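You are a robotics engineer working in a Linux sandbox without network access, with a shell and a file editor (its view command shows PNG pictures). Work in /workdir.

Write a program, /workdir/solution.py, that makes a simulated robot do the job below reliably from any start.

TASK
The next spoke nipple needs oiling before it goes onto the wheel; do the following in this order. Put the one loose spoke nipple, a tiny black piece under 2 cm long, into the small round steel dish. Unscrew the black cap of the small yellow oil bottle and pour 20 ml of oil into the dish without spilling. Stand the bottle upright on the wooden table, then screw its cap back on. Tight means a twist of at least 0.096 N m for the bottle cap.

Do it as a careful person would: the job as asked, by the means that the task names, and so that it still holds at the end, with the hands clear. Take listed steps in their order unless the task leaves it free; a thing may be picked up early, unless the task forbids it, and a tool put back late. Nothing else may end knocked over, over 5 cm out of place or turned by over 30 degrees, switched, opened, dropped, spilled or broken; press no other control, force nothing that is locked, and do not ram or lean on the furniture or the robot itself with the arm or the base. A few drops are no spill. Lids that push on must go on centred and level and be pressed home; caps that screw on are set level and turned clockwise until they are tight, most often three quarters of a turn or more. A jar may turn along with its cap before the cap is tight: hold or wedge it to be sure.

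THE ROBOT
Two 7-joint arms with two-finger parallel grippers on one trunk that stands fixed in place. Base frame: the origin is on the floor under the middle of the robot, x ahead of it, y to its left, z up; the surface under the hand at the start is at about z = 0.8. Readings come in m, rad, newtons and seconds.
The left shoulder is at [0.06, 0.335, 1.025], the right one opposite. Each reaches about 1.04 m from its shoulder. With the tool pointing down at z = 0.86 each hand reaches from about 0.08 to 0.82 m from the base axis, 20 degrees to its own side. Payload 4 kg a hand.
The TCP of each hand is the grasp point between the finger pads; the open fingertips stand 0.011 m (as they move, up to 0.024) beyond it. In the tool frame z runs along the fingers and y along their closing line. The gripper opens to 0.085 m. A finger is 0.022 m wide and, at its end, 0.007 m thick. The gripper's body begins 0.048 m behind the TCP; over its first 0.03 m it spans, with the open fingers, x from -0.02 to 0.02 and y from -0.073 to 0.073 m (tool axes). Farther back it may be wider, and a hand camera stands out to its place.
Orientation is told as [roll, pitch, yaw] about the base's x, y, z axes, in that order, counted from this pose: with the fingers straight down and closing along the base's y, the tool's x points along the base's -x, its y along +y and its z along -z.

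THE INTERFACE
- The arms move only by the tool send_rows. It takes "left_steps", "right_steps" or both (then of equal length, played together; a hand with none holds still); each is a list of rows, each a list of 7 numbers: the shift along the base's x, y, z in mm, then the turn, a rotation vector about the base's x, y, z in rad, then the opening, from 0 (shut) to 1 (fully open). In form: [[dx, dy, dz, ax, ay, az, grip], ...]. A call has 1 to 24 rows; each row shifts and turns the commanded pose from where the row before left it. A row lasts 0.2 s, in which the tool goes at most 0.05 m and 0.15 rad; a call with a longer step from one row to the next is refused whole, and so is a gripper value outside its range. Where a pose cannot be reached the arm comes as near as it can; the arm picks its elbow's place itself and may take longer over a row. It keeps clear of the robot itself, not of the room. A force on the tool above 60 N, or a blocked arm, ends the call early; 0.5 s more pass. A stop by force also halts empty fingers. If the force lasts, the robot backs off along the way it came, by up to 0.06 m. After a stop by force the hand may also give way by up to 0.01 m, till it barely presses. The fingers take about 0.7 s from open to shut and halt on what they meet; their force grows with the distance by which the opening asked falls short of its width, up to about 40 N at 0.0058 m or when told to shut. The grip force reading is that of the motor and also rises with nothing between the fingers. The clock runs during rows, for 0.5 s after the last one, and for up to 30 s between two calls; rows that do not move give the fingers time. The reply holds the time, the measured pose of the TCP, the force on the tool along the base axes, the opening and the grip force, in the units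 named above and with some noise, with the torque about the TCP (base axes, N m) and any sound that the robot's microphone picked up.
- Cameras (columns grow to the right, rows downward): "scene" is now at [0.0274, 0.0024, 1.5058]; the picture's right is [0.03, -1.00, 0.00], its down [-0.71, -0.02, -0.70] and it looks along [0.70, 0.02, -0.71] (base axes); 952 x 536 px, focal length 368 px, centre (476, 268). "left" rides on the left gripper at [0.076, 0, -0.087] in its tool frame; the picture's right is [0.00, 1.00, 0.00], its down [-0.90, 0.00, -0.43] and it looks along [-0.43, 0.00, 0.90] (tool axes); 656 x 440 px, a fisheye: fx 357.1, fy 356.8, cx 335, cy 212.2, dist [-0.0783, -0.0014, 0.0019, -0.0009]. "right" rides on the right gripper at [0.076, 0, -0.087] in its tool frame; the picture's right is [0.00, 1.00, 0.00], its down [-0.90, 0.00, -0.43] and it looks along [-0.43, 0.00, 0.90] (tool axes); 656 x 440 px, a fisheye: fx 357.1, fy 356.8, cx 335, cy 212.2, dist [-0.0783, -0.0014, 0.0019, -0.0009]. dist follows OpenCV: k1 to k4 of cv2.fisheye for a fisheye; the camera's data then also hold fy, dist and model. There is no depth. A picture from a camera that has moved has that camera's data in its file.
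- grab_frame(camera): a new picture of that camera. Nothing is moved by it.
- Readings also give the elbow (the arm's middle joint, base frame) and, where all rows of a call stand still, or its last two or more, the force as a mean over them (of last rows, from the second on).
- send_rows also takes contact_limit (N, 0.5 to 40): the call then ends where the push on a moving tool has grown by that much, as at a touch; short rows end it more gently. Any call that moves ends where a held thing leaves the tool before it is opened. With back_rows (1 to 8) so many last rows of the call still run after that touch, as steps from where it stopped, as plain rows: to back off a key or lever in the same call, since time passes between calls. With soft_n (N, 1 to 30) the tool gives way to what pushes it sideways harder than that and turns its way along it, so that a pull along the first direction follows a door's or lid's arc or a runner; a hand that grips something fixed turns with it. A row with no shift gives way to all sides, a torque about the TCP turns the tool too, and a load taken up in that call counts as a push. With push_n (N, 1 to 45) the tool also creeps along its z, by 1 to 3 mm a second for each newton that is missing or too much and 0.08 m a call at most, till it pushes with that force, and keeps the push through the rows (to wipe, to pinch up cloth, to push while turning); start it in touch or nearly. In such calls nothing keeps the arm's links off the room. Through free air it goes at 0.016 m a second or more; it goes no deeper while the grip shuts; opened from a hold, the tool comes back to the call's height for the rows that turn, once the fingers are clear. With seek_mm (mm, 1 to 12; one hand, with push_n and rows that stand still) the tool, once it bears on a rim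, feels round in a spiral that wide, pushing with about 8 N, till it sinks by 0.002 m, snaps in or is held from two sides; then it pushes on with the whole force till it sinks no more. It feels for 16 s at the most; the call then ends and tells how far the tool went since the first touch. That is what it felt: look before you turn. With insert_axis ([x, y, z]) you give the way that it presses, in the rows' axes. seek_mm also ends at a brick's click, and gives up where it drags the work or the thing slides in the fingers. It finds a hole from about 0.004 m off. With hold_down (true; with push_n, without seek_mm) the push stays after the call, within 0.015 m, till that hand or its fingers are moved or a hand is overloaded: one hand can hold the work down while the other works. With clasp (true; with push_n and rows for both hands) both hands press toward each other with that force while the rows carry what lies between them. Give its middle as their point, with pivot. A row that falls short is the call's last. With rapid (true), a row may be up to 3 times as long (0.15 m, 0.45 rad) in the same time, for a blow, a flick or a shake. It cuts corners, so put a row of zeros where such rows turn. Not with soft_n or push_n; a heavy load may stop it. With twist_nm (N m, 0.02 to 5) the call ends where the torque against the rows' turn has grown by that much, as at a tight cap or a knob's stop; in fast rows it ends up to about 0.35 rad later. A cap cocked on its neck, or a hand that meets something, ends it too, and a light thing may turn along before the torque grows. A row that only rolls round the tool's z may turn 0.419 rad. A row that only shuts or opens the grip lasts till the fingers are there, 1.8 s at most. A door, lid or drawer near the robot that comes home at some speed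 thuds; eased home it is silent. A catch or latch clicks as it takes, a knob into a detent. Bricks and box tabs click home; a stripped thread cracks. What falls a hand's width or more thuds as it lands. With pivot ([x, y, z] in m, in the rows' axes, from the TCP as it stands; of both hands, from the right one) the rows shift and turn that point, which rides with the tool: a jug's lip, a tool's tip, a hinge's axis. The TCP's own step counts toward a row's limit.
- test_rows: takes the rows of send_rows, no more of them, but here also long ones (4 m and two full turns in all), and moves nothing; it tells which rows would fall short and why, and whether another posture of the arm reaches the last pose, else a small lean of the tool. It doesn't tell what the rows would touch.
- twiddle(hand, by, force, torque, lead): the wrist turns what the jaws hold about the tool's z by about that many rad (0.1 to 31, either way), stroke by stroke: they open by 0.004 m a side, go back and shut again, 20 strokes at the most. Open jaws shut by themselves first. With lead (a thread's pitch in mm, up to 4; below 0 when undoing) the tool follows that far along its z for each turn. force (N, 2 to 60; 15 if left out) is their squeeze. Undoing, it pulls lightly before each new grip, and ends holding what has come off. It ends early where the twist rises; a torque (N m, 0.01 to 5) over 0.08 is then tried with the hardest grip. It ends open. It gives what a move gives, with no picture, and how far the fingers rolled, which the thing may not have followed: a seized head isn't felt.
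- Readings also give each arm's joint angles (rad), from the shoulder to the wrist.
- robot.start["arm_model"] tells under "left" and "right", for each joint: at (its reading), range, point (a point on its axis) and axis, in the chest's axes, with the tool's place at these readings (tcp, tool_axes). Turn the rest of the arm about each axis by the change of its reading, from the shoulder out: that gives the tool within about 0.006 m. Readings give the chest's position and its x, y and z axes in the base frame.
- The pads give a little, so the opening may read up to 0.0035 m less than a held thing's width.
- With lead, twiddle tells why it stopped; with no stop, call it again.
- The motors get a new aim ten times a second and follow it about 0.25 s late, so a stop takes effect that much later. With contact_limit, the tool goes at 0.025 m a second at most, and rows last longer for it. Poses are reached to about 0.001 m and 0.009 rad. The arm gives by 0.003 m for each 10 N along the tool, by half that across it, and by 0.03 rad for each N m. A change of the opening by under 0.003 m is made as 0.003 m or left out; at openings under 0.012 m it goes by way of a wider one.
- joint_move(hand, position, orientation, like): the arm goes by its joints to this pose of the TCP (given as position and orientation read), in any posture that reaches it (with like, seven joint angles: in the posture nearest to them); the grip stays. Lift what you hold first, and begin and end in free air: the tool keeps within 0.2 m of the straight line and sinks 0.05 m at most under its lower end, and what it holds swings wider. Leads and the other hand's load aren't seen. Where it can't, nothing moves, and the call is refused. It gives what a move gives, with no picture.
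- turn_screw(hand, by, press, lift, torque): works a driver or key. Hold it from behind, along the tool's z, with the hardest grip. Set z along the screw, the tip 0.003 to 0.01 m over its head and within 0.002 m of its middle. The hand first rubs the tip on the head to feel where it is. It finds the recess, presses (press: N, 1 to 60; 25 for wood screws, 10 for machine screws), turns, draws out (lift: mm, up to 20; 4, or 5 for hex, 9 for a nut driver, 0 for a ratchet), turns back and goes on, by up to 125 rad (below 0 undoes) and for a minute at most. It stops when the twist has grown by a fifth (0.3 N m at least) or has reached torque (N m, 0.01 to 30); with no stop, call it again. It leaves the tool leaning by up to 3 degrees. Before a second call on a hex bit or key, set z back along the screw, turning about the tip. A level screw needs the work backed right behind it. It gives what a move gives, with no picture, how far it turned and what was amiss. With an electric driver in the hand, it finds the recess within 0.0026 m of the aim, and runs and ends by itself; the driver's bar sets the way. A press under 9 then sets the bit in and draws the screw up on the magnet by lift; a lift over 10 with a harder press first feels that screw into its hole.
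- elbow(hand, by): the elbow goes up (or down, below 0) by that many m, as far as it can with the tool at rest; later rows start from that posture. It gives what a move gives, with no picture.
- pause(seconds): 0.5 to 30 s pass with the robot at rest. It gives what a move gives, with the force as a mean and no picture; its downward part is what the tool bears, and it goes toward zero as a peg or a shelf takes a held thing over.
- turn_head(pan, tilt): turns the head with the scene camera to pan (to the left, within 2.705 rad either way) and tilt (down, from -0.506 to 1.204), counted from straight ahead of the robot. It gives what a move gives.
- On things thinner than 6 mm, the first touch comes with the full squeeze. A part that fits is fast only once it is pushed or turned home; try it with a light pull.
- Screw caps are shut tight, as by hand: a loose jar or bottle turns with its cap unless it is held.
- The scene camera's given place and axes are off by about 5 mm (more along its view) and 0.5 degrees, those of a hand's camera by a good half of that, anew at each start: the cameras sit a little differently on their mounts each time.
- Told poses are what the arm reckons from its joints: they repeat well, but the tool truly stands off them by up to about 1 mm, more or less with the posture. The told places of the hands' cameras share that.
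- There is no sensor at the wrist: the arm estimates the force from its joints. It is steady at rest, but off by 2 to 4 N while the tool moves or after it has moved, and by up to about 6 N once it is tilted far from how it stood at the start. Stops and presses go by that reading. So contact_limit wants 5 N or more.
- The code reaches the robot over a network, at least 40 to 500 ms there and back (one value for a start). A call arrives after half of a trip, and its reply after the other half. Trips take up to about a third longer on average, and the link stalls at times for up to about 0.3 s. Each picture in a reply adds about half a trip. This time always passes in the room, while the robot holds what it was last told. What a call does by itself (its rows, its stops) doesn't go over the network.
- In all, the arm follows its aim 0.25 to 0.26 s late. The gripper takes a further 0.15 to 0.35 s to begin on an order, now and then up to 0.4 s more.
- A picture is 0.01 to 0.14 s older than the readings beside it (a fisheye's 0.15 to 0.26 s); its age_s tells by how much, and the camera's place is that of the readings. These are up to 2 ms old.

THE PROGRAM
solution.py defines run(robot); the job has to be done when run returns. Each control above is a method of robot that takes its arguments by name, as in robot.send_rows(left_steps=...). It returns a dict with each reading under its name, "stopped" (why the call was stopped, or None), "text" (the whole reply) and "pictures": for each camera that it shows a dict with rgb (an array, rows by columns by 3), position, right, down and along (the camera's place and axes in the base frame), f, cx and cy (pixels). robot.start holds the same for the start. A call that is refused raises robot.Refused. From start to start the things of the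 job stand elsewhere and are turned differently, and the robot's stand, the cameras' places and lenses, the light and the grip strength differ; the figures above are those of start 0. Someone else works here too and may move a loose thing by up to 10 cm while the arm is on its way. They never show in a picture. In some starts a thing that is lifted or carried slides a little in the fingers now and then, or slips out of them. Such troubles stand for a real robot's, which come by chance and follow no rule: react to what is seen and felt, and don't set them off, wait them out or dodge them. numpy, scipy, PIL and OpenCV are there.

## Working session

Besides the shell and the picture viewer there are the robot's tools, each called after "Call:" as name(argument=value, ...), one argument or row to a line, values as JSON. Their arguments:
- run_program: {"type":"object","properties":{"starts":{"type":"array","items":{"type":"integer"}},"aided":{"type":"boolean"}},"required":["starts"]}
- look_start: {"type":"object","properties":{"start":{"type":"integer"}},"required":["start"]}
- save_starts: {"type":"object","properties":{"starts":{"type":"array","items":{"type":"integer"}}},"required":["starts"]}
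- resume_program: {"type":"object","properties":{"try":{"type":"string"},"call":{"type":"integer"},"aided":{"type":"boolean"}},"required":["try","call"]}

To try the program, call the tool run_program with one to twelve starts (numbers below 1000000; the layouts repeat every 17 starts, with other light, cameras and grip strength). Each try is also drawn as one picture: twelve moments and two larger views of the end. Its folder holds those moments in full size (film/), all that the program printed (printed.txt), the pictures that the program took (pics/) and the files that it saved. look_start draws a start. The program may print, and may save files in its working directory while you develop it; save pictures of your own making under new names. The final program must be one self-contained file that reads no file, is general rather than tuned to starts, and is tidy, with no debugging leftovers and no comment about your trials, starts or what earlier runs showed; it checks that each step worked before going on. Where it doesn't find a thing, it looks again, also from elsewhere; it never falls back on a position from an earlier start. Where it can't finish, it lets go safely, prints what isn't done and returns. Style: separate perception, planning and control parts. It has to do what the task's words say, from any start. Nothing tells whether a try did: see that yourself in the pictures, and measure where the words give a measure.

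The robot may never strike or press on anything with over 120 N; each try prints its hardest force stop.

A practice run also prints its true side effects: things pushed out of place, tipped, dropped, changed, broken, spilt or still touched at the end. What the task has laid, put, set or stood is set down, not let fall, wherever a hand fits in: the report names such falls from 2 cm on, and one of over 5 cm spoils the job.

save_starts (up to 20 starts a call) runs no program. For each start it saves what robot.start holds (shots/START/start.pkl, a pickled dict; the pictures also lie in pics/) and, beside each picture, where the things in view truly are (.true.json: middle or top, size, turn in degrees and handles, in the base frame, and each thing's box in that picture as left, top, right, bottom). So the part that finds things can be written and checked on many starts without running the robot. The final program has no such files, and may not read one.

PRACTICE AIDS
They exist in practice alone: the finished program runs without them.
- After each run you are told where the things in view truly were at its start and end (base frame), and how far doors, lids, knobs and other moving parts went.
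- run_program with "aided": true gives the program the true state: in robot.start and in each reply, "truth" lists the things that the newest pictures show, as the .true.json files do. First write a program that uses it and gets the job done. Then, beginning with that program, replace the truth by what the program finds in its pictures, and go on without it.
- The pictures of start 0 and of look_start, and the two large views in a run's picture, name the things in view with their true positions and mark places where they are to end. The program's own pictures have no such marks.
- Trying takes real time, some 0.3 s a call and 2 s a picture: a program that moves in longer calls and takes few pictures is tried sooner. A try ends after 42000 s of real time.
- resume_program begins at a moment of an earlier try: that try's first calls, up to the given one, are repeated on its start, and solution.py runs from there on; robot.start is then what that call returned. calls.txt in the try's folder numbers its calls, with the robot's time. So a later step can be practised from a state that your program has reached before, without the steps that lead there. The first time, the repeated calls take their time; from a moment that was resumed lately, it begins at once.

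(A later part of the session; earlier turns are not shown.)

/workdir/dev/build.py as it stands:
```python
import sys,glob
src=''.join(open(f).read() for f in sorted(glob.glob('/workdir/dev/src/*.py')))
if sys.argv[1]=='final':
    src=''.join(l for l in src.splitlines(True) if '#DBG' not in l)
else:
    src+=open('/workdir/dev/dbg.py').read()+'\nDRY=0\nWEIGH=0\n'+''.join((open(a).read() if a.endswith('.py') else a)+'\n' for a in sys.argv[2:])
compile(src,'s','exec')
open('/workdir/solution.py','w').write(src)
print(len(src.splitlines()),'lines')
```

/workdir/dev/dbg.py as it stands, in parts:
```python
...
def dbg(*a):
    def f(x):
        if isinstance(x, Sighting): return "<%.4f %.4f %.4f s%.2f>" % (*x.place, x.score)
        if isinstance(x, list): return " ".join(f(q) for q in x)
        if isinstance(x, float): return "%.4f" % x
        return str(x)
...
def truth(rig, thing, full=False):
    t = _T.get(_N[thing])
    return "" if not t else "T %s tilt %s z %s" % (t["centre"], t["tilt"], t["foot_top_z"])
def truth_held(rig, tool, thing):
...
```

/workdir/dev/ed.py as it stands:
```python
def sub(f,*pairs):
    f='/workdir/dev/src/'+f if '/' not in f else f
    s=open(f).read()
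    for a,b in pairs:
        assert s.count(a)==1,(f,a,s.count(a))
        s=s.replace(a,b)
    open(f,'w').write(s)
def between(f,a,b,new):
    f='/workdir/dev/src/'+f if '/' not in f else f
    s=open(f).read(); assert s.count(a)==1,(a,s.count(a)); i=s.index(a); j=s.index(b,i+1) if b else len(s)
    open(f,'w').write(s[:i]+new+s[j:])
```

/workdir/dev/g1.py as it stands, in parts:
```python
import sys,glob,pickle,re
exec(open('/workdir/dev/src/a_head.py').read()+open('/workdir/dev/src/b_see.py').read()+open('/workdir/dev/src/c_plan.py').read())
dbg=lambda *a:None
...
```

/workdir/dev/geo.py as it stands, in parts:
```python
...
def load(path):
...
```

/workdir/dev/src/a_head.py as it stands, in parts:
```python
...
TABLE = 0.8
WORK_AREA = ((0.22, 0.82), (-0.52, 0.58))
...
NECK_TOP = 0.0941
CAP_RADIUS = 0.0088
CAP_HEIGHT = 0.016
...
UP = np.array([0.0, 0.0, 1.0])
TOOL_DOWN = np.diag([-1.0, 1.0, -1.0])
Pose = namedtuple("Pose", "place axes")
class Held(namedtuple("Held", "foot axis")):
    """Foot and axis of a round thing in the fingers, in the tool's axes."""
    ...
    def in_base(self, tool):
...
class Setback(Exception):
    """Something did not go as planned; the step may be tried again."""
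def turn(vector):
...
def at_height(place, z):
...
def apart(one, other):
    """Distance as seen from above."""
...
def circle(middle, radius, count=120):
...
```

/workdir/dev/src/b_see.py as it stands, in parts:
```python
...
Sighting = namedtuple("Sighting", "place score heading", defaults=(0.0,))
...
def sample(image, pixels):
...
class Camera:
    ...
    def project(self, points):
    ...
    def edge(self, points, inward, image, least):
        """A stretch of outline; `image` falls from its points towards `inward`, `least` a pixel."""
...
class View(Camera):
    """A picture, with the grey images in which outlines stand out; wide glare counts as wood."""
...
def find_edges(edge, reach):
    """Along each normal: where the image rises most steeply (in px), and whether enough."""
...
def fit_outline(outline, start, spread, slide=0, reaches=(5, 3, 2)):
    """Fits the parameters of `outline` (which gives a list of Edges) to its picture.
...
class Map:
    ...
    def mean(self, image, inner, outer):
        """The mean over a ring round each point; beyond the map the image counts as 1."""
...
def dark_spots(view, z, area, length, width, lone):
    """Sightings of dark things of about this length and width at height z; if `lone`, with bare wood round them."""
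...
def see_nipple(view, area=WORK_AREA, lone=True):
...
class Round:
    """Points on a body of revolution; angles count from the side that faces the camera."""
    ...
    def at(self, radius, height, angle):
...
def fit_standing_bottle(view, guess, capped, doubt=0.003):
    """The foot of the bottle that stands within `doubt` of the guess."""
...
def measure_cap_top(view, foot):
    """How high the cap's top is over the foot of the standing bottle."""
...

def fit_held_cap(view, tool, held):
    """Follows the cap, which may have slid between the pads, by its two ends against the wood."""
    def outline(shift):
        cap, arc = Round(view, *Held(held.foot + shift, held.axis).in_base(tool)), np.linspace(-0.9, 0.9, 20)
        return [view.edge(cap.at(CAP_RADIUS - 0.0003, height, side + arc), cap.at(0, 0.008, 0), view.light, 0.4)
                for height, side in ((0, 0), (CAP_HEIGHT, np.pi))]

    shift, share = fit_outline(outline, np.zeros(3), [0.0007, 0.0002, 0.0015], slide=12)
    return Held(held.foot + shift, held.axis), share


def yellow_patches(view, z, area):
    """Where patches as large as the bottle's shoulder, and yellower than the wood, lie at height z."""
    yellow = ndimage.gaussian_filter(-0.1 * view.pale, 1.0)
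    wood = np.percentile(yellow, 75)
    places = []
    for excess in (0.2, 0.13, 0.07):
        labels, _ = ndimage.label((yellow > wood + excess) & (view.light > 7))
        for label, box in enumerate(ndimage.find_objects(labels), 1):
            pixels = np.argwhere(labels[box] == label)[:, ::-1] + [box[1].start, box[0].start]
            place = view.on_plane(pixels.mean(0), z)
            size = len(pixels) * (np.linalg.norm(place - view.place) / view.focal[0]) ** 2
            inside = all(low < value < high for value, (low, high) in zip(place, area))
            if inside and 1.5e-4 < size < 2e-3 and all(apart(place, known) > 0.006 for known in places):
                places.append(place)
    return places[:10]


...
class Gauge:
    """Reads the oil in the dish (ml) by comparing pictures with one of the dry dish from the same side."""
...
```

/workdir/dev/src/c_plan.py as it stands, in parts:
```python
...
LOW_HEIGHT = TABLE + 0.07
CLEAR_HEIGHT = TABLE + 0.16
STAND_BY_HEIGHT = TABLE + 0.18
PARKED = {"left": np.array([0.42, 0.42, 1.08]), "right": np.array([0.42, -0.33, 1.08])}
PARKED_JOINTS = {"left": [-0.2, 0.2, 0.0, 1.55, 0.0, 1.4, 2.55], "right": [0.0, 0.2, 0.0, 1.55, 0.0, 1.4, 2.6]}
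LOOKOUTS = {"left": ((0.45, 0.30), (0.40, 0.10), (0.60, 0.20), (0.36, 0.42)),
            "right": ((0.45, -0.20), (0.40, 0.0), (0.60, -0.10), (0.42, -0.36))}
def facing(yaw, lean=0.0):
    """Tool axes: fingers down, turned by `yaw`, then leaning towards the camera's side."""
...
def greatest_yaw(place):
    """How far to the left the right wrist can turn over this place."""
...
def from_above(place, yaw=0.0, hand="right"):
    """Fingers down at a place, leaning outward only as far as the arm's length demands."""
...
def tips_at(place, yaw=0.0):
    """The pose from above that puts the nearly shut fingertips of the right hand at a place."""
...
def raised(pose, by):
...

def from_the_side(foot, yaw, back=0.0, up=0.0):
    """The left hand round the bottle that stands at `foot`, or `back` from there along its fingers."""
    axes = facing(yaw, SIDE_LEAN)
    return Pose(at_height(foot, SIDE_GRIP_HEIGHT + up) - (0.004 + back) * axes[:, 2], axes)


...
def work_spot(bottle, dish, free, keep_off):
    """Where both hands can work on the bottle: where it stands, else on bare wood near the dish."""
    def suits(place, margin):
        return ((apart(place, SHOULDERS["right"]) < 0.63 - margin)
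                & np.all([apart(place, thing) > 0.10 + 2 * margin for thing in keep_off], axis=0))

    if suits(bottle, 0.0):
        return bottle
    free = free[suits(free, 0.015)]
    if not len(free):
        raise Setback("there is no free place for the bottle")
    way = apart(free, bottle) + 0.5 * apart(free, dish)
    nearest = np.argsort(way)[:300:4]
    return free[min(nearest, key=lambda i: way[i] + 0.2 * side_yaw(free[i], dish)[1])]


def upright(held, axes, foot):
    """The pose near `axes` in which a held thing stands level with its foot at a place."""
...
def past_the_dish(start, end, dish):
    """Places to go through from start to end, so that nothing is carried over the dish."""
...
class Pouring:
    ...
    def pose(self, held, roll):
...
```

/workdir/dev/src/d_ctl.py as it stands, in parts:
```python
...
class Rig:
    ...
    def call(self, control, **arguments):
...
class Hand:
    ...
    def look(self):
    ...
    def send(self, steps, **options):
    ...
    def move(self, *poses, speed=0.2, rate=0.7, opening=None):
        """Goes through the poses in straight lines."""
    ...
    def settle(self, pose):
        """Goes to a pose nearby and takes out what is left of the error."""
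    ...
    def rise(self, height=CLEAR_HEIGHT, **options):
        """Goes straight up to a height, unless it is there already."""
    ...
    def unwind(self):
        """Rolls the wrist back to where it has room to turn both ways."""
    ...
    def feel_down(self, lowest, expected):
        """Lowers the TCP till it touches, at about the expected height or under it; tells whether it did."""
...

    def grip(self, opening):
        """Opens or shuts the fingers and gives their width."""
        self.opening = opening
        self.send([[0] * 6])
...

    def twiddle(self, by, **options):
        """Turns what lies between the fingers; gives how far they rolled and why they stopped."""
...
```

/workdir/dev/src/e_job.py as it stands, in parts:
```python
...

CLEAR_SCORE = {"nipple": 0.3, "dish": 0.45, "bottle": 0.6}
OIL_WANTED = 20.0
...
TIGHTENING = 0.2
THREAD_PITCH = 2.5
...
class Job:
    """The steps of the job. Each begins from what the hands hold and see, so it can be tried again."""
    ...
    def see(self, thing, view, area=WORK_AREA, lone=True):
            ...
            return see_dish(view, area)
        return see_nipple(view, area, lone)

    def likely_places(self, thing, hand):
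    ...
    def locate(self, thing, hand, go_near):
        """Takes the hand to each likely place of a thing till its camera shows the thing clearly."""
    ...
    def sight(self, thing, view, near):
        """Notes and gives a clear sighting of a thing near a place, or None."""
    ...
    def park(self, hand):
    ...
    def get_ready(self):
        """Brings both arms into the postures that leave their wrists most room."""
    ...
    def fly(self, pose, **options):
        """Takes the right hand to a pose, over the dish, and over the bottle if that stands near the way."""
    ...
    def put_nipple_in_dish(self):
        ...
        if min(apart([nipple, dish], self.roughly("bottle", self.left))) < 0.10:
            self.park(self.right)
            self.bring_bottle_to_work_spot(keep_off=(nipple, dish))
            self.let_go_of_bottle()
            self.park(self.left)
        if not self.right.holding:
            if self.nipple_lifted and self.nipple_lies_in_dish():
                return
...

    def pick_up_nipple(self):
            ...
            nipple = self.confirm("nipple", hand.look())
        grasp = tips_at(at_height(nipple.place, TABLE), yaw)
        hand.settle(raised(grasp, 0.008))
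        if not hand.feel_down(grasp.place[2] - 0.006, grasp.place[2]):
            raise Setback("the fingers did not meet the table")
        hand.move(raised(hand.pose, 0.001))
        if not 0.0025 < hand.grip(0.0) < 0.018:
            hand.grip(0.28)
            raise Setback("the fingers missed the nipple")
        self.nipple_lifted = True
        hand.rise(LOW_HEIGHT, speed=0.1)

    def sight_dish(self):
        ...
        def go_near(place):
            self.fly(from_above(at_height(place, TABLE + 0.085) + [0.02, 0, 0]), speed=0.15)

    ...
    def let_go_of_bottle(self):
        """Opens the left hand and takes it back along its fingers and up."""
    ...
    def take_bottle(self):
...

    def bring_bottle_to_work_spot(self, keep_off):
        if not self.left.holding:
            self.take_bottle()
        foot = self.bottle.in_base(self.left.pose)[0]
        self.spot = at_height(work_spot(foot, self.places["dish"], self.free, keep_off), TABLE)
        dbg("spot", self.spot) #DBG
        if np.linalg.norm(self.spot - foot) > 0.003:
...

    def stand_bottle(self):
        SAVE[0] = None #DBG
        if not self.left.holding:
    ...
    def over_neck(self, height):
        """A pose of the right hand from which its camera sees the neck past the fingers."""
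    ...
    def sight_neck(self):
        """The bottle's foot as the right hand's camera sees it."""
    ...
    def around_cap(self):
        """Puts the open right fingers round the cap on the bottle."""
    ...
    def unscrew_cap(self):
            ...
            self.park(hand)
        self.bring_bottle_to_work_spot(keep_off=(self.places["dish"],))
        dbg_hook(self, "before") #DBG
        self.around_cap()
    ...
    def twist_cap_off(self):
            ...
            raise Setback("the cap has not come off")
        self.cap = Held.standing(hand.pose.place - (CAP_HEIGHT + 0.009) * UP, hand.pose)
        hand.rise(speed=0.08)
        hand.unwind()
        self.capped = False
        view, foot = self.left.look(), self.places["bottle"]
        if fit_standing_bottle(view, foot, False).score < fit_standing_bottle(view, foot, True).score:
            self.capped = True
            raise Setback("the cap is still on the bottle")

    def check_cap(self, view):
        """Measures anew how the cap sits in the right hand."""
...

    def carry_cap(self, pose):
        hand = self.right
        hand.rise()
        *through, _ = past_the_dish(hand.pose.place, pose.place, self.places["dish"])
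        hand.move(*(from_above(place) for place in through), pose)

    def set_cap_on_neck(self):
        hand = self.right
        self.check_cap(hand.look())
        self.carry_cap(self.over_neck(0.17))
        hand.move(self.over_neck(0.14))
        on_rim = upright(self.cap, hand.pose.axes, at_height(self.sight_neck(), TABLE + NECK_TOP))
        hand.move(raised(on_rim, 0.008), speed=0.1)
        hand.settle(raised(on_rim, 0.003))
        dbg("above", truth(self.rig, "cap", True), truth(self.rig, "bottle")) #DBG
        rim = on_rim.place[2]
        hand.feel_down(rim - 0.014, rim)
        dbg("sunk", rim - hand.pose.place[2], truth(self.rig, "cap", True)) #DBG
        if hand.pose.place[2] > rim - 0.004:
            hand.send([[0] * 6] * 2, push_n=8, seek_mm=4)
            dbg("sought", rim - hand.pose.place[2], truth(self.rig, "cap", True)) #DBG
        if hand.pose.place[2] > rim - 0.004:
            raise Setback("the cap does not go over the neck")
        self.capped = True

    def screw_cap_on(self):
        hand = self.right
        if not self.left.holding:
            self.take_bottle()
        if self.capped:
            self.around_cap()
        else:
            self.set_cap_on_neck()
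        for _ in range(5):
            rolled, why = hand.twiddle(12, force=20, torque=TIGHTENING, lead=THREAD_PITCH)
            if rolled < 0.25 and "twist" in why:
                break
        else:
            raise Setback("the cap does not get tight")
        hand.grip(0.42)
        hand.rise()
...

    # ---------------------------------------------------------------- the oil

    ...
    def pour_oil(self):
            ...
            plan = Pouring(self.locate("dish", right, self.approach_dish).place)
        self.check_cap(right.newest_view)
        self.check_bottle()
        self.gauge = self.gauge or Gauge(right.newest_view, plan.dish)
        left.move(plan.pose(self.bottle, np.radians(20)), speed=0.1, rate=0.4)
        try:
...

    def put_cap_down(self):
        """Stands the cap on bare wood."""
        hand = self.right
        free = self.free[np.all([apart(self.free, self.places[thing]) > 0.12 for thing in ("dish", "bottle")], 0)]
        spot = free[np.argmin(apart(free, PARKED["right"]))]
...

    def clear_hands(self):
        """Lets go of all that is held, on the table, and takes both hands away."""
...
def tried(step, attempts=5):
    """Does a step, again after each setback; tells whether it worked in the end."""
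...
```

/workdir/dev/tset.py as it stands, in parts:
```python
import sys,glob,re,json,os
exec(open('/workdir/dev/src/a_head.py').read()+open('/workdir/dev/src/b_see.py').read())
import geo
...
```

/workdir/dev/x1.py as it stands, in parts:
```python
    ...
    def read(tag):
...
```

View /tmp/a.png

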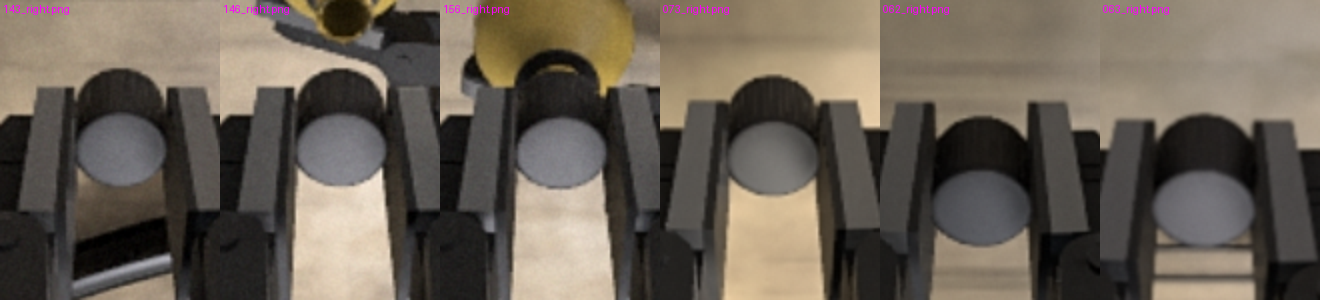

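```bash
cd /workdir/dev; cp -r src src_v1; python3 - <<'E'
from ed import *
between('b_see.py','def fit_held_cap(','def yellow_patches','''def cap_outline(view, foot, axis):
    """The silhouette of the cap, which is dark against the wood."""
    cap, arc = Round(view, foot, axis), np.linspace(-1.1, 1.1, 18)
    lines = [cap.at(CAP_RADIUS - 0.0003, 0, arc + np.pi * (cap.height < 0)),
             cap.at(CAP_RADIUS - 0.0003, CAP_HEIGHT, arc + np.pi * (cap.height > CAP_HEIGHT))]
    lines += [cap.flank((CAP_RADIUS, 0.002), (CAP_RADIUS, CAP_HEIGHT - 0.002), 12, side) for side in (-1, 1)]
    return [view.edge(line, cap.at(0, CAP_HEIGHT / 2, 0), view.light, 0.5) for line in lines]


def fit_held_cap(view, tool, held):
    """Follows the cap, which may have slid between the pads, by its two ends and the edge of its lit top."""
    def outline(shift):
        foot, axis = Held(held.foot + shift, held.axis).in_base(tool)
        cap = Round(view, foot, axis)
        top_edge = cap.at(CAP_RADIUS - 0.0003, CAP_HEIGHT, np.linspace(-1.1, 1.1, 18))
        return cap_outline(view, foot, axis)[:2] + [view.edge(top_edge, cap.at(0, 0, 0), view.light, 0.3)]

    fits = [fit_outline(outline, [0, 0, slid], [0.001, 0.0002, 0.002], slide=9) for slid in (0.0, 0.004, 0.009)]
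    shift, share = max(fits, key=lambda fit: fit[1] - 20 * np.linalg.norm(fit[0]))
    return Held(held.foot + shift, held.axis), share


def fit_loose_cap(view, guess):
    """The middle of the cap on the table and the heading of its axis, which is None if it stands on end."""
    def standing(p):
        return cap_outline(view, at_height(p, TABLE), UP)

    def lying(p):
        axis = turn(p[2] * UP)[:, 0]
        return cap_outline(view, at_height(p, TABLE + CAP_RADIUS) - CAP_HEIGHT / 2 * axis, axis)

    options = {"slide": 6, "reaches": (4, 2, 1.5)}
    fits = [fit_outline(standing, guess[:2], [0.003, 0.003], **options)]
    fits += [fit_outline(lying, [*guess[:2], heading], [0.003, 0.003, 0.2], **options)
             for heading in np.arange(6) * np.pi / 6]
    dbg("capfits", np.array([f[1] for f in fits])) #DBG
    best, share = max(fits, key=lambda fit: fit[1])
    return Sighting(at_height(best, TABLE + CAP_HEIGHT / 2), share, best[2] if len(best) > 2 else None)


def see_cap(view, area=WORK_AREA):
    spots = dark_spots(view, TABLE + CAP_HEIGHT / 2, area, length=0.023, width=0.018, lone=False)
    return sorted((fit_loose_cap(view, spot.place) for spot in spots[:4]), key=lambda s: -s.score)


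def shows_cap_upright(view, cap):
    """Whether the cap stands on its open end: its shut end is evenly lit, while the open one is a dark hole."""
    def light(radius):
        return np.median(sample(view.light, view.project(circle(cap.place + CAP_HEIGHT / 2 * UP, radius))))

    flank = Round(view, cap.place, UP).at(CAP_RADIUS, 0, np.linspace(-0.8, 0.8, 20))
    dbg("top", light(0.003), light(0.0075), np.median(sample(view.light, view.project(flank)))) #DBG
    return cap.heading is None and light(0.003) > 1.25 * np.median(sample(view.light, view.project(flank)))


def shows_cap_on_bottle(view, foot):
    return fit_standing_bottle(view, foot, True).score > fit_standing_bottle(view, foot, False).score


''')
sub('c_plan.py',
("""    \"\"\"Where both hands can work on the bottle: where it stands, else on bare wood near the dish.\"\"\"
""","""    \"\"\"Where both hands can work on the bottle: where it stands, else on bare wood near the dish.

    `keep_off` lists (place, distance) pairs.
    \"\"\"
"""),
("apart(place, thing) > 0.10 + 2 * margin for thing in keep_off]","apart(place, thing) > room + 2 * margin for thing, room in keep_off]"),
("""def from_the_side(foot,""",'''def tipping_yaw(cap, last_yaw):
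    """A yaw at which the fingers close across the cap, so that it goes on end over end the same way."""
    if last_yaw is None:
        last_yaw = greatest_yaw(cap.place) - np.pi
    if cap.heading is None:
        return last_yaw
    return last_yaw + (cap.heading - last_yaw + np.pi / 2) % np.pi - np.pi / 2


def tipping_poses(cap, yaw):
    """Two poses of the right hand round the cap on the table, far enough apart to tip it over."""
    return [Pose(cap.place - axes @ [-0.005, 0, 0.018], axes) for axes in (facing(yaw, 0.78), facing(yaw, -0.4))]


def from_the_side(foot,'''),
("""CLEAR_HEIGHT = TABLE + 0.16
""","""CLEAR_HEIGHT = TABLE + 0.16
CAP_IN_HAND = Held(np.array([0.0, 0.0, CAP_HEIGHT + 0.009]), -UP)
"""))
sub('d_ctl.py',
("""    def grip(self, opening):""",'''    def is_held_back(self):
        """Pulls lightly upward; if that meets resistance, it goes back down."""
        start = self.pose
        stopped = self.send([[0, 0, 1.5, 0, 0, 0]] * 8, contact_limit=8)["stopped"]
        dbg("pull", stopped, self.pose.place[2] - start.place[2]) #DBG
        if stopped and self.holding:
            self.move(start, speed=0.03)
        return bool(stopped) and self.holding

    def pinch(self, grasp, clearance):
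        """Feels for the table with the open fingertips, backs off a little and shuts them."""
        self.settle(raised(grasp, 0.008))
        if not self.feel_down(grasp.place[2] - 0.008, grasp.place[2]):
            raise Setback("the fingers did not meet the table")
        self.move(raised(self.pose, clearance))
        opening = self.opening
        if not self.thinnest_load < self.grip(0.0) < 0.021:
            self.grip(opening)
            raise Setback("the fingers missed what they were to pinch")

    def grip(self, opening):'''))
sub('e_job.py',
('"bottle": 0.6}','"bottle": 0.6, "cap": 0.6}'),
("""        return see_nipple(view, area, lone)
""","""        if thing == "cap":
            return see_cap(view, area)
        return see_nipple(view, area, lone)
"""),
("keep_off=(nipple, dish))","keep_off=[(nipple, 0.10)])"),
("""        grasp = tips_at(at_height(nipple.place, TABLE), yaw)
        hand.settle(raised(grasp, 0.008))
        if not hand.feel_down(grasp.place[2] - 0.006, grasp.place[2]):
            raise Setback("the fingers did not meet the table")
        hand.move(raised(hand.pose, 0.001))
        if not 0.0025 < hand.grip(0.0) < 0.018:
            hand.grip(0.28)
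            raise Setback("the fingers missed the nipple")
""","""        hand.pinch(tips_at(at_height(nipple.place, TABLE), yaw), clearance=0.001)
"""),
("at_height(place, TABLE + 0.085) + [0.02, 0, 0]","at_height(place, TABLE + 0.077) + [0.02, 0, 0]"),
("""    def bring_bottle_to_work_spot(self, keep_off):
        if not self.left.holding:
            self.take_bottle()
        foot = self.bottle.in_base(self.left.pose)[0]
        self.spot = at_height(work_spot(foot, self.places["dish"], self.free, keep_off), TABLE)
""","""    def bring_bottle_to_work_spot(self, keep_off=()):
        if not self.left.holding:
            self.take_bottle()
        foot, dish = self.bottle.in_base(self.left.pose)[0], self.places["dish"]
        self.spot = at_height(work_spot(foot, dish, self.free, [(dish, 0.10), *keep_off]), TABLE)
"""),
("""        self.bring_bottle_to_work_spot(keep_off=(self.places["dish"],))
""","""        self.bring_bottle_to_work_spot()
"""),
("""        self.cap = Held.standing(hand.pose.place - (CAP_HEIGHT + 0.009) * UP, hand.pose)
        hand.rise(speed=0.08)
        hand.unwind()
        self.capped = False
        view, foot = self.left.look(), self.places["bottle"]
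        if fit_standing_bottle(view, foot, False).score < fit_standing_bottle(view, foot, True).score:
            self.capped = True
            raise Setback("the cap is still on the bottle")
""","""        self.cap, self.capped = CAP_IN_HAND, False
        hand.rise(speed=0.08)
        hand.unwind()
        self.capped = shows_cap_on_bottle(self.left.look(), self.places["bottle"])
        if self.capped:
            raise Setback("the cap is still on the bottle")
"""),
("""        self.check_cap(right.newest_view)
""",""),
("""        self.gauge = self.gauge or Gauge(right.newest_view, plan.dish)
""","""        if self.oil < 0.1:
            self.gauge = Gauge(right.newest_view, plan.dish)
"""))
between('e_job.py','    def check_cap(self, view):','    # ---------------------------------------------------------------- the oil','''    def carry_cap(self, pose):
        hand = self.right
        hand.rise()
        *through, _ = past_the_dish(hand.pose.place, pose.place, self.places["dish"])
        hand.move(*(from_above(place) for place in through), pose)

    def cap_sits_well(self, view):
        """Measures anew how the cap sits in the right hand; tells whether it can be put on like this."""
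        held, score = fit_held_cap(view, self.right.pose, self.cap)
        dbg("held cap", held.foot * 1000, held.axis, round(score, 2), truth_held(self.rig, self.right.pose, "cap")) #DBG
        if score > 0.5:
            self.cap = held
        return score > 0.5 and np.linalg.norm(held.foot - CAP_IN_HAND.foot) < 0.0035 and held.axis[2] < -0.998

    def set_cap_on_neck(self):
        hand = self.right
        self.carry_cap(self.over_neck(0.17))
        hand.move(self.over_neck(0.14))
        neck = at_height(self.sight_neck(), TABLE + NECK_TOP)
        if not self.cap_sits_well(hand.newest_view):
            self.put_cap_down()
            raise Setback("the cap has slid in the fingers")
        on_rim = upright(self.cap, hand.pose.axes, neck)
        hand.move(raised(on_rim, 0.008), speed=0.1)
        hand.settle(raised(on_rim, 0.003))
        dbg("above", truth(self.rig, "cap", True), truth(self.rig, "bottle")) #DBG
        rim = on_rim.place[2]
        hand.feel_down(rim - 0.014, rim)
        dbg("sunk", rim - hand.pose.place[2], truth(self.rig, "cap", True)) #DBG
        if hand.pose.place[2] > rim - 0.004:
            hand.send([[0] * 6] * 2, push_n=8, seek_mm=4)
            dbg("sought", rim - hand.pose.place[2], truth(self.rig, "cap", True)) #DBG
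        if hand.pose.place[2] > rim - 0.004 and not hand.is_held_back():
            raise Setback("the cap does not go over the neck")
        self.capped = True

    def tighten_cap(self):
        """Turns the cap clockwise; tells whether it has borne the tightening twist without giving."""
        for _ in range(5):
            rolled, why = self.right.twiddle(12, force=20, torque=TIGHTENING, lead=THREAD_PITCH)
            if "nothing" in why or (rolled < 0.25 and "twist" in why):
                break
        return rolled < 0.25 and "twist" in why

    def screw_cap_on(self):
        hand = self.right
        if not self.capped and not hand.holding:
            self.pick_up_cap()
        self.bring_bottle_to_work_spot()
        if self.capped:
            self.around_cap()
        else:
            self.set_cap_on_neck()
        tight = self.tighten_cap()
        hand.grip(0.42)
        hand.rise()
        hand.unwind()
        view, foot = self.left.look(), self.places["bottle"]
        self.capped = shows_cap_on_bottle(view, foot)
        if not (self.capped and tight):
            raise Setback("the cap has not got tight")
        proud = measure_cap_top(view, foot) - self.seated_cap_top
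        dbg("proud", proud, truth(self.rig, "cap")) #DBG
        if proud > 0.0015:
            self.around_cap()
            self.twist_cap_off()
            raise Setback("the cap has stuck before it was home")

    # ---------------------------------------------------------------- the cap on the table

    def put_cap_down(self):
        """Stands the cap on bare wood."""
        hand = self.right
        free = self.free[(apart(self.free, self.places["dish"]) > 0.11)
                         & (self.free[:, 1] < self.places["bottle"][1] - 0.18)]
        if not len(free):
            raise Setback("there is no free place for the cap")
        spot = free[np.argmin(apart(free, LOOKOUTS["right"][0]))]
        down = upright(self.cap, from_above(spot).axes, spot)
        self.carry_cap(raised(down, CLEAR_HEIGHT - down.place[2]))
        hand.move(raised(down, 0.014))
        hand.feel_down(down.place[2] - 0.01, down.place[2] + 0.01)
        hand.grip(0.42)
        self.places["cap"] = spot

    def pick_up_cap(self):
        """Finds the cap on the table, tips it over till it stands on its open end, and takes it."""
        hand = self.right
        self.let_go_of_bottle()
        self.park(self.left)
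        cap = self.locate("cap", hand, lambda place: self.fly(from_above(at_height(place, CLEAR_HEIGHT)), opening=1.0))
        if apart(cap.place, self.places["bottle"]) < 0.15:
            self.move_bottle_away_from(cap.place, 0.15)
        yaw = None
        for _ in range(5):
            self.fly(from_above(at_height(self.places["cap"], LOW_HEIGHT)), opening=0.42)
            cap = self.sight("cap", hand.look(), self.places["cap"])
            if cap is None or apart(cap.place, hand.pose.place) > 0.02:
                continue
            if shows_cap_upright(hand.newest_view, cap):
                hand.pinch(tips_at(at_height(cap.place, TABLE)), clearance=0.003)
                self.cap = Held.standing(at_height(cap.place, TABLE), hand.pose)
                del self.places["cap"]
                hand.rise(speed=0.1)
                return
            yaw = tipping_yaw(cap, yaw)
            self.tip_cap_over(*tipping_poses(cap, yaw))
        raise Setback("the cap does not stand upright")

    def tip_cap_over(self, first, second):
        hand = self.right
        hand.move(raised(first, 0.05))
        hand.pinch(first, clearance=0.002)
        hand.move(raised(first, 0.012), raised(second, 0.012), speed=0.1, rate=0.5)
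        hand.feel_down(second.place[2] - 0.006, second.place[2] + 0.003)
        hand.grip(0.42)
        hand.rise(LOW_HEIGHT, speed=0.1)

''')
between('e_job.py','    def put_cap_down(self):\n        """Stands the cap on bare wood."""\n        hand = self.right\n        free = self.free[np.all','    def clear_hands','')
sub('e_job.py',
("""            self.park(self.right)
            self.bring_bottle_to_work_spot(keep_off=[(nipple, 0.10)])
            self.let_go_of_bottle()
            self.park(self.left)
""","""            self.move_bottle_away_from(nipple, 0.10)
"""),
("""    def stand_bottle(self):
""",'''    def move_bottle_away_from(self, place, distance):
        """Makes room for the right hand to work low over the table."""
        self.park(self.right)
        self.bring_bottle_to_work_spot(keep_off=[(place, distance)])
        self.let_go_of_bottle()
        self.park(self.left)

    def stand_bottle(self):
'''))
E
cat > tcap.py <<'E'
import sys,glob,re,json,os
exec(open('/workdir/dev/src/a_head.py').read()+open('/workdir/dev/src/b_see.py').read()+open('/workdir/dev/src/c_plan.py').read())
import geo
dbg=lambda *a:None
np.set_printoptions(precision=1,suppress=True,linewidth=200)
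E=[]
for r in sorted(glob.glob('/workdir/runs/01[5679]*')):
    log=open(r+'/log.txt').read()
    T=re.findall(r'held cap .*T centre \[([^]]*)\]',log)
    if not T: continue
    T=np.array(T[-1].split(),float)+[0,0,8]
    mount=np.array(re.findall(r'mount right \[([^]]*)\]',log)[-1].split(),float)/1000
    B=np.array(eval(re.findall(r'neck .* T (\[[^]]*\])',log)[1]))
    fs=[f for f in sorted(glob.glob(r+'/pics/*_right.png')) if abs(json.load(open(f[:-3]+'json'))['position'][2]-1.027)<0.003 and apart(json.load(open(f[:-3]+'json'))['position'],B)<0.08]
    f=fs[-1] if not r.endswith('019_start59') else fs[1]
    if '/015' in r or '/017' in r: f=fs[-2]
    p=geo.load(f); v=View(p,mount)
    C=np.column_stack([p['right'],p['down'],p['along']]); CT=np.array([[0,1,0],[-0.9037,0,-0.4282],[-0.4282,0,0.9037]]).T
    A=C@CT.T; tool=Pose(p['position']-A@[0.076,0,-0.087],A)
    h,s=fit_held_cap(v,tool,CAP_IN_HAND); E.append(h.foot*1000-T)
    print(r[14:],h.foot*1000,T,'%.2f'%s,f[-13:-10])
print(np.mean(E,0),np.std(E,0))
E
python3 tcap.py
```

```text
015_start29 [-1.1 -0.  21.1] [-1.2 -0.5 22.2] 0.30 183
015_start30 [-0.4  0.1 24. ] [-0.1  0.  24. ] 0.48 178
015_start31 [ 0.1 -0.  25. ] [ 0.  -0.1 25.9] 0.33 186
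015_start32 [ 0.7  0.2 26.3] [ 0.   0.7 25.8] 0.81 171
015_start41 [ 0.  -0.2 25.3] [-0.5  0.6 25.9] 0.67 188
016_start51 [ 0.1 -0.2 25.7] [-1.2  0.4 26.1] 0.74 094
016_start52 [ 0.1  0.  25.7] [-0.5  0.2 26.4] 0.37 097
016_start53 [-0.1  0.1 24.8] [-0.5 -0.1 24.5] 0.48 100
016_start54 [-0.9 -0.2 25.1] [ 0.2  0.3 25.6] 0.80 099
016_start55 [ 0.6 -0.  27.1] [ 0.9  0.4 26.1] 0.24 085
016_start56 [-1.7 -0.1 23.1] [-0.6 -0.4 25.6] 0.57 134
016_start57 [ 0.2  0.1 26.8] [ 0.1 -0.4 25.8] 0.50 096
016_start58 [-1.  0. 26.] [ 0.1 -0.1 25.3] 0.30 128
016_start59 [ 0.4  0.2 25.5] [ 0.6  0.5 24.6] 0.65 090
016_start60 [-0.3 -0.  23.8] [-0.8 -0.6 26.9] 0.33 097
016_start61 [-1.8  0.  23.6] [-1.6  0.  22.9] 0.24 086
016_start62 [ 0.1 -0.  34.3] [-0.2  0.6 33.5] 0.39 095
017_start51 [ 0.2 -0.1 25.1] [-0.8  0.4 25.7] 0.70 236
017_start54 [-0.9 -0.2 20.6] [-1.   0.4 23.2] 0.65 182
017_start60 [-0.3 -0.  23.9] [-0.1  0.1 25.8] 0.24 187
017_start62 [ 0.3 -0.  26. ] [ 0.   0.  26.5] 0.37 196
019_start53 [ 0.2  0.  24.7] [-1.2 -0.1 25.1] 0.30 148
019_start56 [-0.6 -0.1 22. ] [-1.  -0.7 23.9] 0.50 182
019_start58 [-0.3  0.  24.6] [ 0.7  0.1 27.2] 0.28 163
019_start59 [-0.   0.2 34.3] [-1.3 -0.3 33.2] 0.80 146
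[ 0.1 -0.1 -0.5] [0.7 0.4 1.3]
```

```bash
cd /workdir/dev; cat >> tcap.py <<'E'
    foot,axis=h.in_base(tool); cap=Round(v,foot,axis)
    eds=cap_outline(v,foot,axis)[:2]+[v.edge(cap.at(CAP_RADIUS - 0.0003, CAP_HEIGHT, np.linspace(-1.1, 1.1, 18)), cap.at(0, 0, 0), v.light, 0.3)]
    print('     ',*['%.1f(%.1f)'%(np.median(find_edges(e,3)[0]),find_edges(e,3)[1].mean()) for e in eds])
    im=cv2.resize(p['rgb'][180:340,285:385],None,fx=2,fy=2)
    for e in eds:
        for q in e.pixels[::2]: cv2.circle(im,tuple(np.round((q-[285,180]+0.25)*2).astype(int)),0,(255,0,0),-1)
    IM.append(im)
from PIL import Image
Image.fromarray(np.concatenate([np.concatenate(IM[:6],1),np.concatenate(IM[6:12],1)],0)).save('/tmp/a.png')
E
sed -i '/^print(np.mean/d; s/^E=\[\]/E=[];IM=[]/' tcap.py; python3 tcap.py | paste - - | cut -c1-100 | head -14
```

```text
015_start29 [-1.1 -0.  21.1] [-1.2 -0.5 22.2] 0.30 183	      -0.4(0.9) 0.2(0.8) -0.0(0.8)
015_start30 [-0.4  0.1 24. ] [-0.1  0.  24. ] 0.48 178	      0.6(1.0) 0.2(0.9) 0.2(0.7)
015_start31 [ 0.1 -0.  25. ] [ 0.  -0.1 25.9] 0.33 186	      -0.2(1.0) -0.0(0.8) 0.6(0.7)
015_start32 [ 0.7  0.2 26.3] [ 0.   0.7 25.8] 0.81 171	      0.4(1.0) 0.1(0.9) 0.2(0.7)
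015_start41 [ 0.  -0.2 25.3] [-0.5  0.6 25.9] 0.67 188	      -0.5(1.0) -0.1(0.9) 0.3(0.7)
016_start51 [ 0.1 -0.2 25.7] [-1.2  0.4 26.1] 0.74 094	      0.1(1.0) 0.2(0.8) 0.8(0.7)
016_start52 [ 0.1  0.  25.7] [-0.5  0.2 26.4] 0.37 097	      -0.6(0.9) -0.0(0.7) -0.6(0.8)
016_start53 [-0.1  0.1 24.8] [-0.5 -0.1 24.5] 0.48 100	      0.3(1.0) 0.3(0.8) 0.1(0.7)
016_start54 [-0.9 -0.2 25.1] [ 0.2  0.3 25.6] 0.80 099	      0.2(1.0) 0.2(0.9) 0.5(0.8)
016_start55 [ 0.6 -0.  27.1] [ 0.9  0.4 26.1] 0.24 085	      0.3(0.8) -0.2(0.8) -0.6(0.8)
016_start56 [-1.7 -0.1 23.1] [-0.6 -0.4 25.6] 0.57 134	      0.1(1.0) 0.2(0.9) 0.6(0.7)
016_start57 [ 0.2  0.1 26.8] [ 0.1 -0.4 25.8] 0.50 096	      -0.1(1.0) 1.3(0.6) -0.0(0.7)
016_start58 [-1.  0. 26.] [ 0.1 -0.1 25.3] 0.30 128	      -0.4(0.9) 0.3(0.8) 0.2(0.7)
016_start59 [ 0.4  0.2 25.5] [ 0.6  0.5 24.6] 0.65 090	      0.9(1.0) -0.1(0.9) 0.6(0.7)
```

View /tmp/a.png

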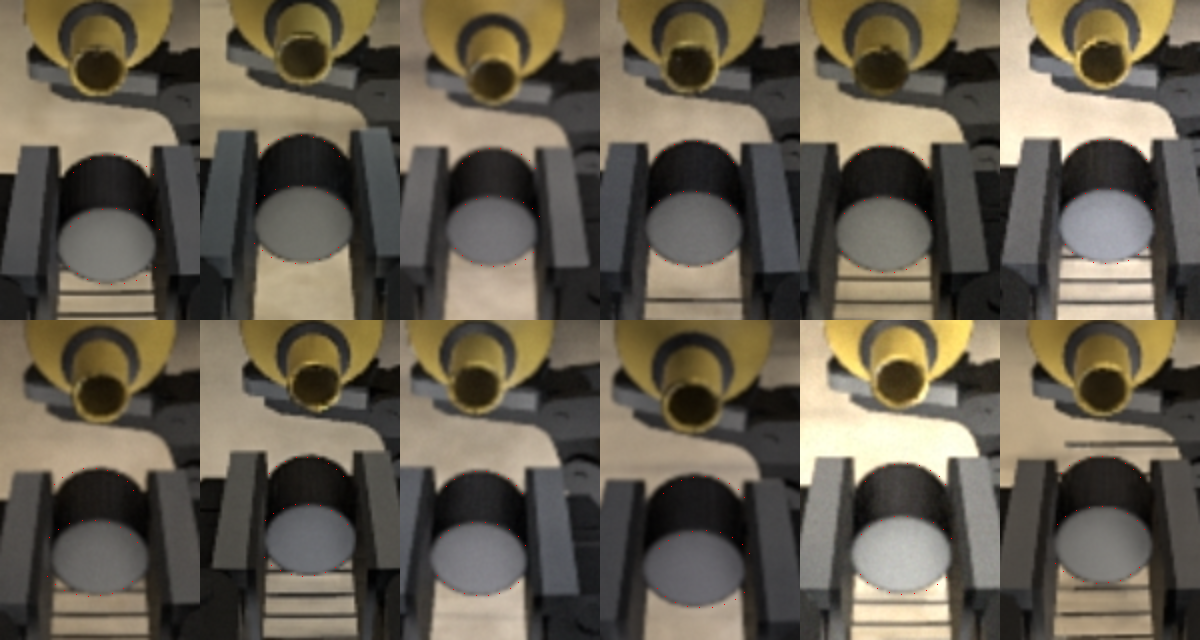

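```bash
cd /workdir/dev; python3 - <<'E'
from ed import *
sub('b_see.py',("[0.001, 0.0002, 0.002], slide=9)","[0.001, 0.0005, 0.002], slide=9)"))
sub('/workdir/dev/tcap.py',("CT=np.array([[0,1,0],[-0.9037,0,-0.4282],[-0.4282,0,0.9037]]).T","CT=CT0"),("A@[0.076,0,-0.087]","A@P0"),
("E=[];IM=[]","""E=[];IM=[]
import pickle
d=pickle.load(open('/workdir/shots/0/start.pkl','rb')); A0=Rotation.from_euler('xyz',d['right_orientation']).as_matrix()@TOOL_DOWN; p=d['pictures']['right']
CT0=A0.T@np.column_stack([p['right'],p['down'],p['along']]); P0=A0.T@(np.array(p['position'])-d['right_position']); print(CT0*1000,P0*1000)"""))
open('/workdir/dev/tcap.py','a').write("print(np.mean(E,0),np.std(E,0))\n")
E
python3 tcap.py | grep -v "^      " | cut -c1-100
```

```text
[[  -0.9 -902.8 -430.3]
 [1000.    -1.     0. ]
 [  -0.5 -430.3  902.8]] [ 74.6   0.4 -86.2]
015_start29 [-2.5 -0.7 21.6] [-1.2 -0.5 22.2] 0.81 183
015_start30 [-1.3  1.2 23.7] [-0.1  0.  24. ] 0.81 178
015_start31 [-1.3 -0.5 25.3] [ 0.  -0.1 25.9] 0.83 186
015_start32 [-0.4  0.7 26.3] [ 0.   0.7 25.8] 0.81 171
015_start41 [-1.3 -0.2 25.5] [-0.5  0.6 25.9] 0.83 188
016_start51 [-1.3 -0.  26. ] [-1.2  0.4 26.1] 0.74 094
016_start52 [-1.3  1.3 26. ] [-0.5  0.2 26.4] 0.61 097
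016_start53 [-0.6  1.1 23.9] [-0.5 -0.1 24.5] 0.76 100
016_start54 [-1.6 -0.2 24.5] [ 0.2  0.3 25.6] 0.85 099
016_start55 [-0.3 -1.1 27.1] [ 0.9  0.4 26.1] 0.85 085
016_start56 [-2.5 -0.3 22.7] [-0.6 -0.4 25.6] 0.81 134
016_start57 [-0.3  1.  25.7] [ 0.1 -0.4 25.8] 0.69 096
016_start58 [-1.7  1.4 24.9] [ 0.1 -0.1 25.3] 0.70 128
016_start59 [-0.5  0.9 25.3] [ 0.6  0.5 24.6] 0.83 090
016_start60 [-1.9 -0.9 25.4] [-0.8 -0.6 26.9] 0.65 097
016_start61 [-1.4  1.3 20.9] [-1.6  0.  22.9] 0.52 086
016_start62 [-0.3 -0.6 32.7] [-0.2  0.6 33.5] 0.83 095
017_start51 [-0.5 -0.  24.4] [-0.8  0.4 25.7] 0.76 236
017_start54 [-2.1 -0.3 20.8] [-1.   0.4 23.2] 0.85 182
017_start60 [-1.7 -1.1 25.3] [-0.1  0.1 25.8] 0.67 187
017_start62 [-1.2 -0.6 26.6] [ 0.   0.  26.5] 0.72 196
019_start53 [-0.9  1.2 25.2] [-1.2 -0.1 25.1] 0.67 148
019_start56 [-2.1 -0.2 22.5] [-1.  -0.7 23.9] 0.63 182
019_start58 [-1.7  1.2 24.6] [ 0.7  0.1 27.2] 0.46 163
019_start59 [-1.1  0.9 34.1] [-1.3 -0.3 33.2] 0.80 146
[-0.9  0.2 -0.7] [0.7 0.9 1. ]
```

```bash
cd /workdir/dev; python3 - <<'E'
from ed import *
sub('b_see.py',("[0.001, 0.0005, 0.002], slide=9)","[0.001, 0.0004, 0.002], slide=9)"))
sub('e_job.py',("np.linalg.norm(held.foot - CAP_IN_HAND.foot) < 0.0035","np.linalg.norm(held.foot - CAP_IN_HAND.foot) < 0.0045"))
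sub('/workdir/dev/dbg.py',("""return "<%.4f %.4f %.4f s%.2f>" % (*x.place, x.score)""","""return "<%.4f %.4f %.4f s%.2f h%s>" % (*x.place, x.score, "-" if x.heading is None else int(np.degrees(x.heading) % 180))"""),
("""    return "" if not t else "T %s tilt %s z %s" % (t["centre"], t["tilt"], t["foot_top_z"])""","""    return "" if not t else "T %s tilt %s z %s" % (t["centre"], t["tilt"], t["foot_top_z"])"""))
E
cat > x2.py <<'E'
def run(robot):
    job = Job(robot); job.get_ready()
    tried(job.put_nipple_in_dish); tried(job.unscrew_cap); r = job.right
    for k, (x, y, h) in enumerate([(0.45, -0.2, 0.12), (0.55, -0.15, 0.16), (0.40, -0.25, 0.09)]):
        r.rise(); r.move(from_above(np.array([x, y, TABLE + h])))
        r.opening = 0.27
        job.rig.call("send_rows", right_steps=[[0, -10, 0, 0, 0, 0, 0.0 if i < 1 else 0.27] for i in range(6)])
        dbg("DROPPED")
        if k < 2 and not tried(job.pick_up_cap, 2): return
    tried(job.screw_cap_on); tried(job.clear_hands)
E
python3 build.py dev x2.py
```

```text
1599 lines
```

Call:
run_program(
  starts=[40,47],
  aided=true,
)

```text
start 40: the program ran to its end; ended at 180 s after 92 calls; force stops 0; side effects: none; picture: runs/020_start40/film.png
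truly, at the start (base frame, m): nipple dish middle [0.4, 0.081, 0.811], turned -90.0 degrees; oil bottle middle [0.507, 0.158, 0.846], turned -105.0 degrees; lacing table top [0.64, 0.07, 0.8], turned -90.0 degrees; bottle cap middle [0.507, 0.158, 0.888], turned -105.0 degrees; spoke middle [0.562, 0.134, 0.802], turned 4.0 degrees; spoke middle [0.589, 0.118, 0.802], turned 4.0 degrees; spoke middle [0.548, 0.144, 0.802], turned 176.0 degrees; spoke middle [0.576, 0.135, 0.802], turned 177.0 degrees; spoke middle [0.617, 0.129, 0.802], turned 4.0 degrees; spoke middle [0.604, 0.147, 0.802], turned 5.0 degrees; spoke middle [0.631, 0.136, 0.802], turned 177.0 degrees; spoke middle [0.645, 0.128, 0.802], turned 177.0 degrees; spoke middle [0.66, 0.122, 0.802], turned 178.0 degrees; spoke middle [0.674, 0.124, 0.802], turned 178.0 degrees; spoke middle [0.686, 0.133, 0.802], turned 178.0 degrees; spoke middle [0.701, 0.139, 0.802], turned 5.0 degrees
truly, at the end (base frame, m): nipple dish middle [0.4, 0.081, 0.811], turned -90.0 degrees; oil bottle middle [0.51, -0.001, 0.846], turned -105.0 degrees; lacing table top [0.64, 0.07, 0.8], turned -90.0 degrees; bottle cap middle [0.456, -0.354, 0.808], turned -102.0 degrees; spoke key middle [0.633, -0.432, 0.804], turned 30.0 degrees; kitchen scale tare button middle [0.445, -0.624, 0.879], slid to -0.0 (shut 0.0, open 0.002); nipple driver middle [0.812, -0.476, 0.81], turned 3.0 degrees; kitchen scale middle [0.5, -0.71, 0.869], turned 180.0 degrees; shop rag middle [0.625, 0.552, 0.801], its own corners [[0.521, 0.594, 0.801], [0.522, 0.594, 0.803], [0.721, 0.603, 0.802], [0.72, 0.605, 0.801]], 52% lying open; large sprocket middle [0.23, -0.68, 0.861], turned -90.0 degrees; spoke middle [0.548, 0.144, 0.802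], turned 176.0 degrees; flat screwdriver middle [0.78, -0.63, 0.875], turned 5.0 degrees; spoke middle [0.562, 0.134, 0.802], turned 4.0 degrees; spoke middle [0.576, 0.135, 0.802], turned 177.0 degrees; spoke middle [0.604, 0.147, 0.802], turned 5.0 degrees; spoke middle [0.589, 0.118, 0.802], turned 4.0 degrees
truly, parts that move: kitchen scale tare button slides from 0 (shut) to 2 (open) mm: -0 at the start, -0 to -0 on the way, -0 at the end
Setback: the cap does not stand upright.
Setback: the cap does not stand upright.

start 47: the program ran to its end; ended at 173 s after 91 calls; force stops 0; side effects: none; picture: runs/020_start47/film.png
truly, at the start (base frame, m): spoke nipple middle [0.507, -0.121, 0.803], turned -91.0 degrees; nipple dish middle [0.407, 0.104, 0.811], turned 100.0 degrees; oil bottle middle [0.366, 0.286, 0.846], turned 70.0 degrees; lacing table top [0.64, 0.07, 0.8], turned -90.0 degrees; bottle cap middle [0.366, 0.286, 0.888], turned 70.0 degrees; spoke middle [0.548, 0.144, 0.802], turned 176.0 degrees; spoke middle [0.562, 0.134, 0.802], turned 4.0 degrees; spoke middle [0.576, 0.135, 0.802], turned 177.0 degrees; spoke middle [0.589, 0.118, 0.802], turned 4.0 degrees; shop rag middle [0.625, 0.552, 0.801], its own corners [[0.521, 0.594, 0.801], [0.522, 0.594, 0.803], [0.721, 0.603, 0.802], [0.72, 0.605, 0.801]], 52% lying open; spoke middle [0.604, 0.147, 0.802], turned 5.0 degrees; spoke middle [0.617, 0.129, 0.802], turned 4.0 degrees; spoke middle [0.631, 0.136, 0.802], turned 177.0 degrees; spoke middle [0.645, 0.128, 0.802], turned 177.0 degrees; spoke middle [0.66, 0.122, 0.802], turned 178.0 degrees; spoke middle [0.674, 0.124, 0.802], turned 178.0 degrees
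truly, at the end (base frame, m): spoke nipple middle [0.405, 0.104, 0.81], turned -83.0 degrees; nipple dish middle [0.407, 0.104, 0.811], turned 100.0 degrees; oil bottle middle [0.331, 0.21, 0.846], turned 69.0 degrees; lacing table top [0.64, 0.07, 0.8], turned -90.0 degrees; bottle cap middle [0.453, -0.221, 0.808], turned 76.0 degrees; spoke key middle [0.633, -0.432, 0.804], turned 30.0 degrees; shop rag middle [0.625, 0.552, 0.801], its own corners [[0.521, 0.594, 0.801], [0.522, 0.594, 0.803], [0.721, 0.603, 0.802], [0.72, 0.605, 0.801]], 52% lying open; spoke middle [0.589, 0.118, 0.802], turned 4.0 degrees; spoke middle [0.562, 0.134, 0.802], turned 4.0 degrees; spoke middle [0.576, 0.135, 0.802], turned 177.0 degrees; spoke middle [0.548, 0.144, 0.802], turned 176.0 degrees; spoke middle [0.617, 0.129, 0.802], turned 4.0 degrees; kitchen scale tare button middle [0.445, -0.624, 0.879], slid to -0.0 (shut 0.0, open 0.002); spoke middle [0.604, 0.147, 0.802], turned 5.0 degrees; spoke middle [0.645, 0.128, 0.802], turned 177.0 degrees; spoke middle [0.631, 0.136, 0.802], turned 177.0 degrees
truly, parts that move: kitchen scale tare button slides from 0 (shut) to 2 (open) mm: -0 at the start, -0 to -0 on the way, -0 at the end
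Setback: the cap does not stand upright.
Setback: the cap does not stand upright.
```

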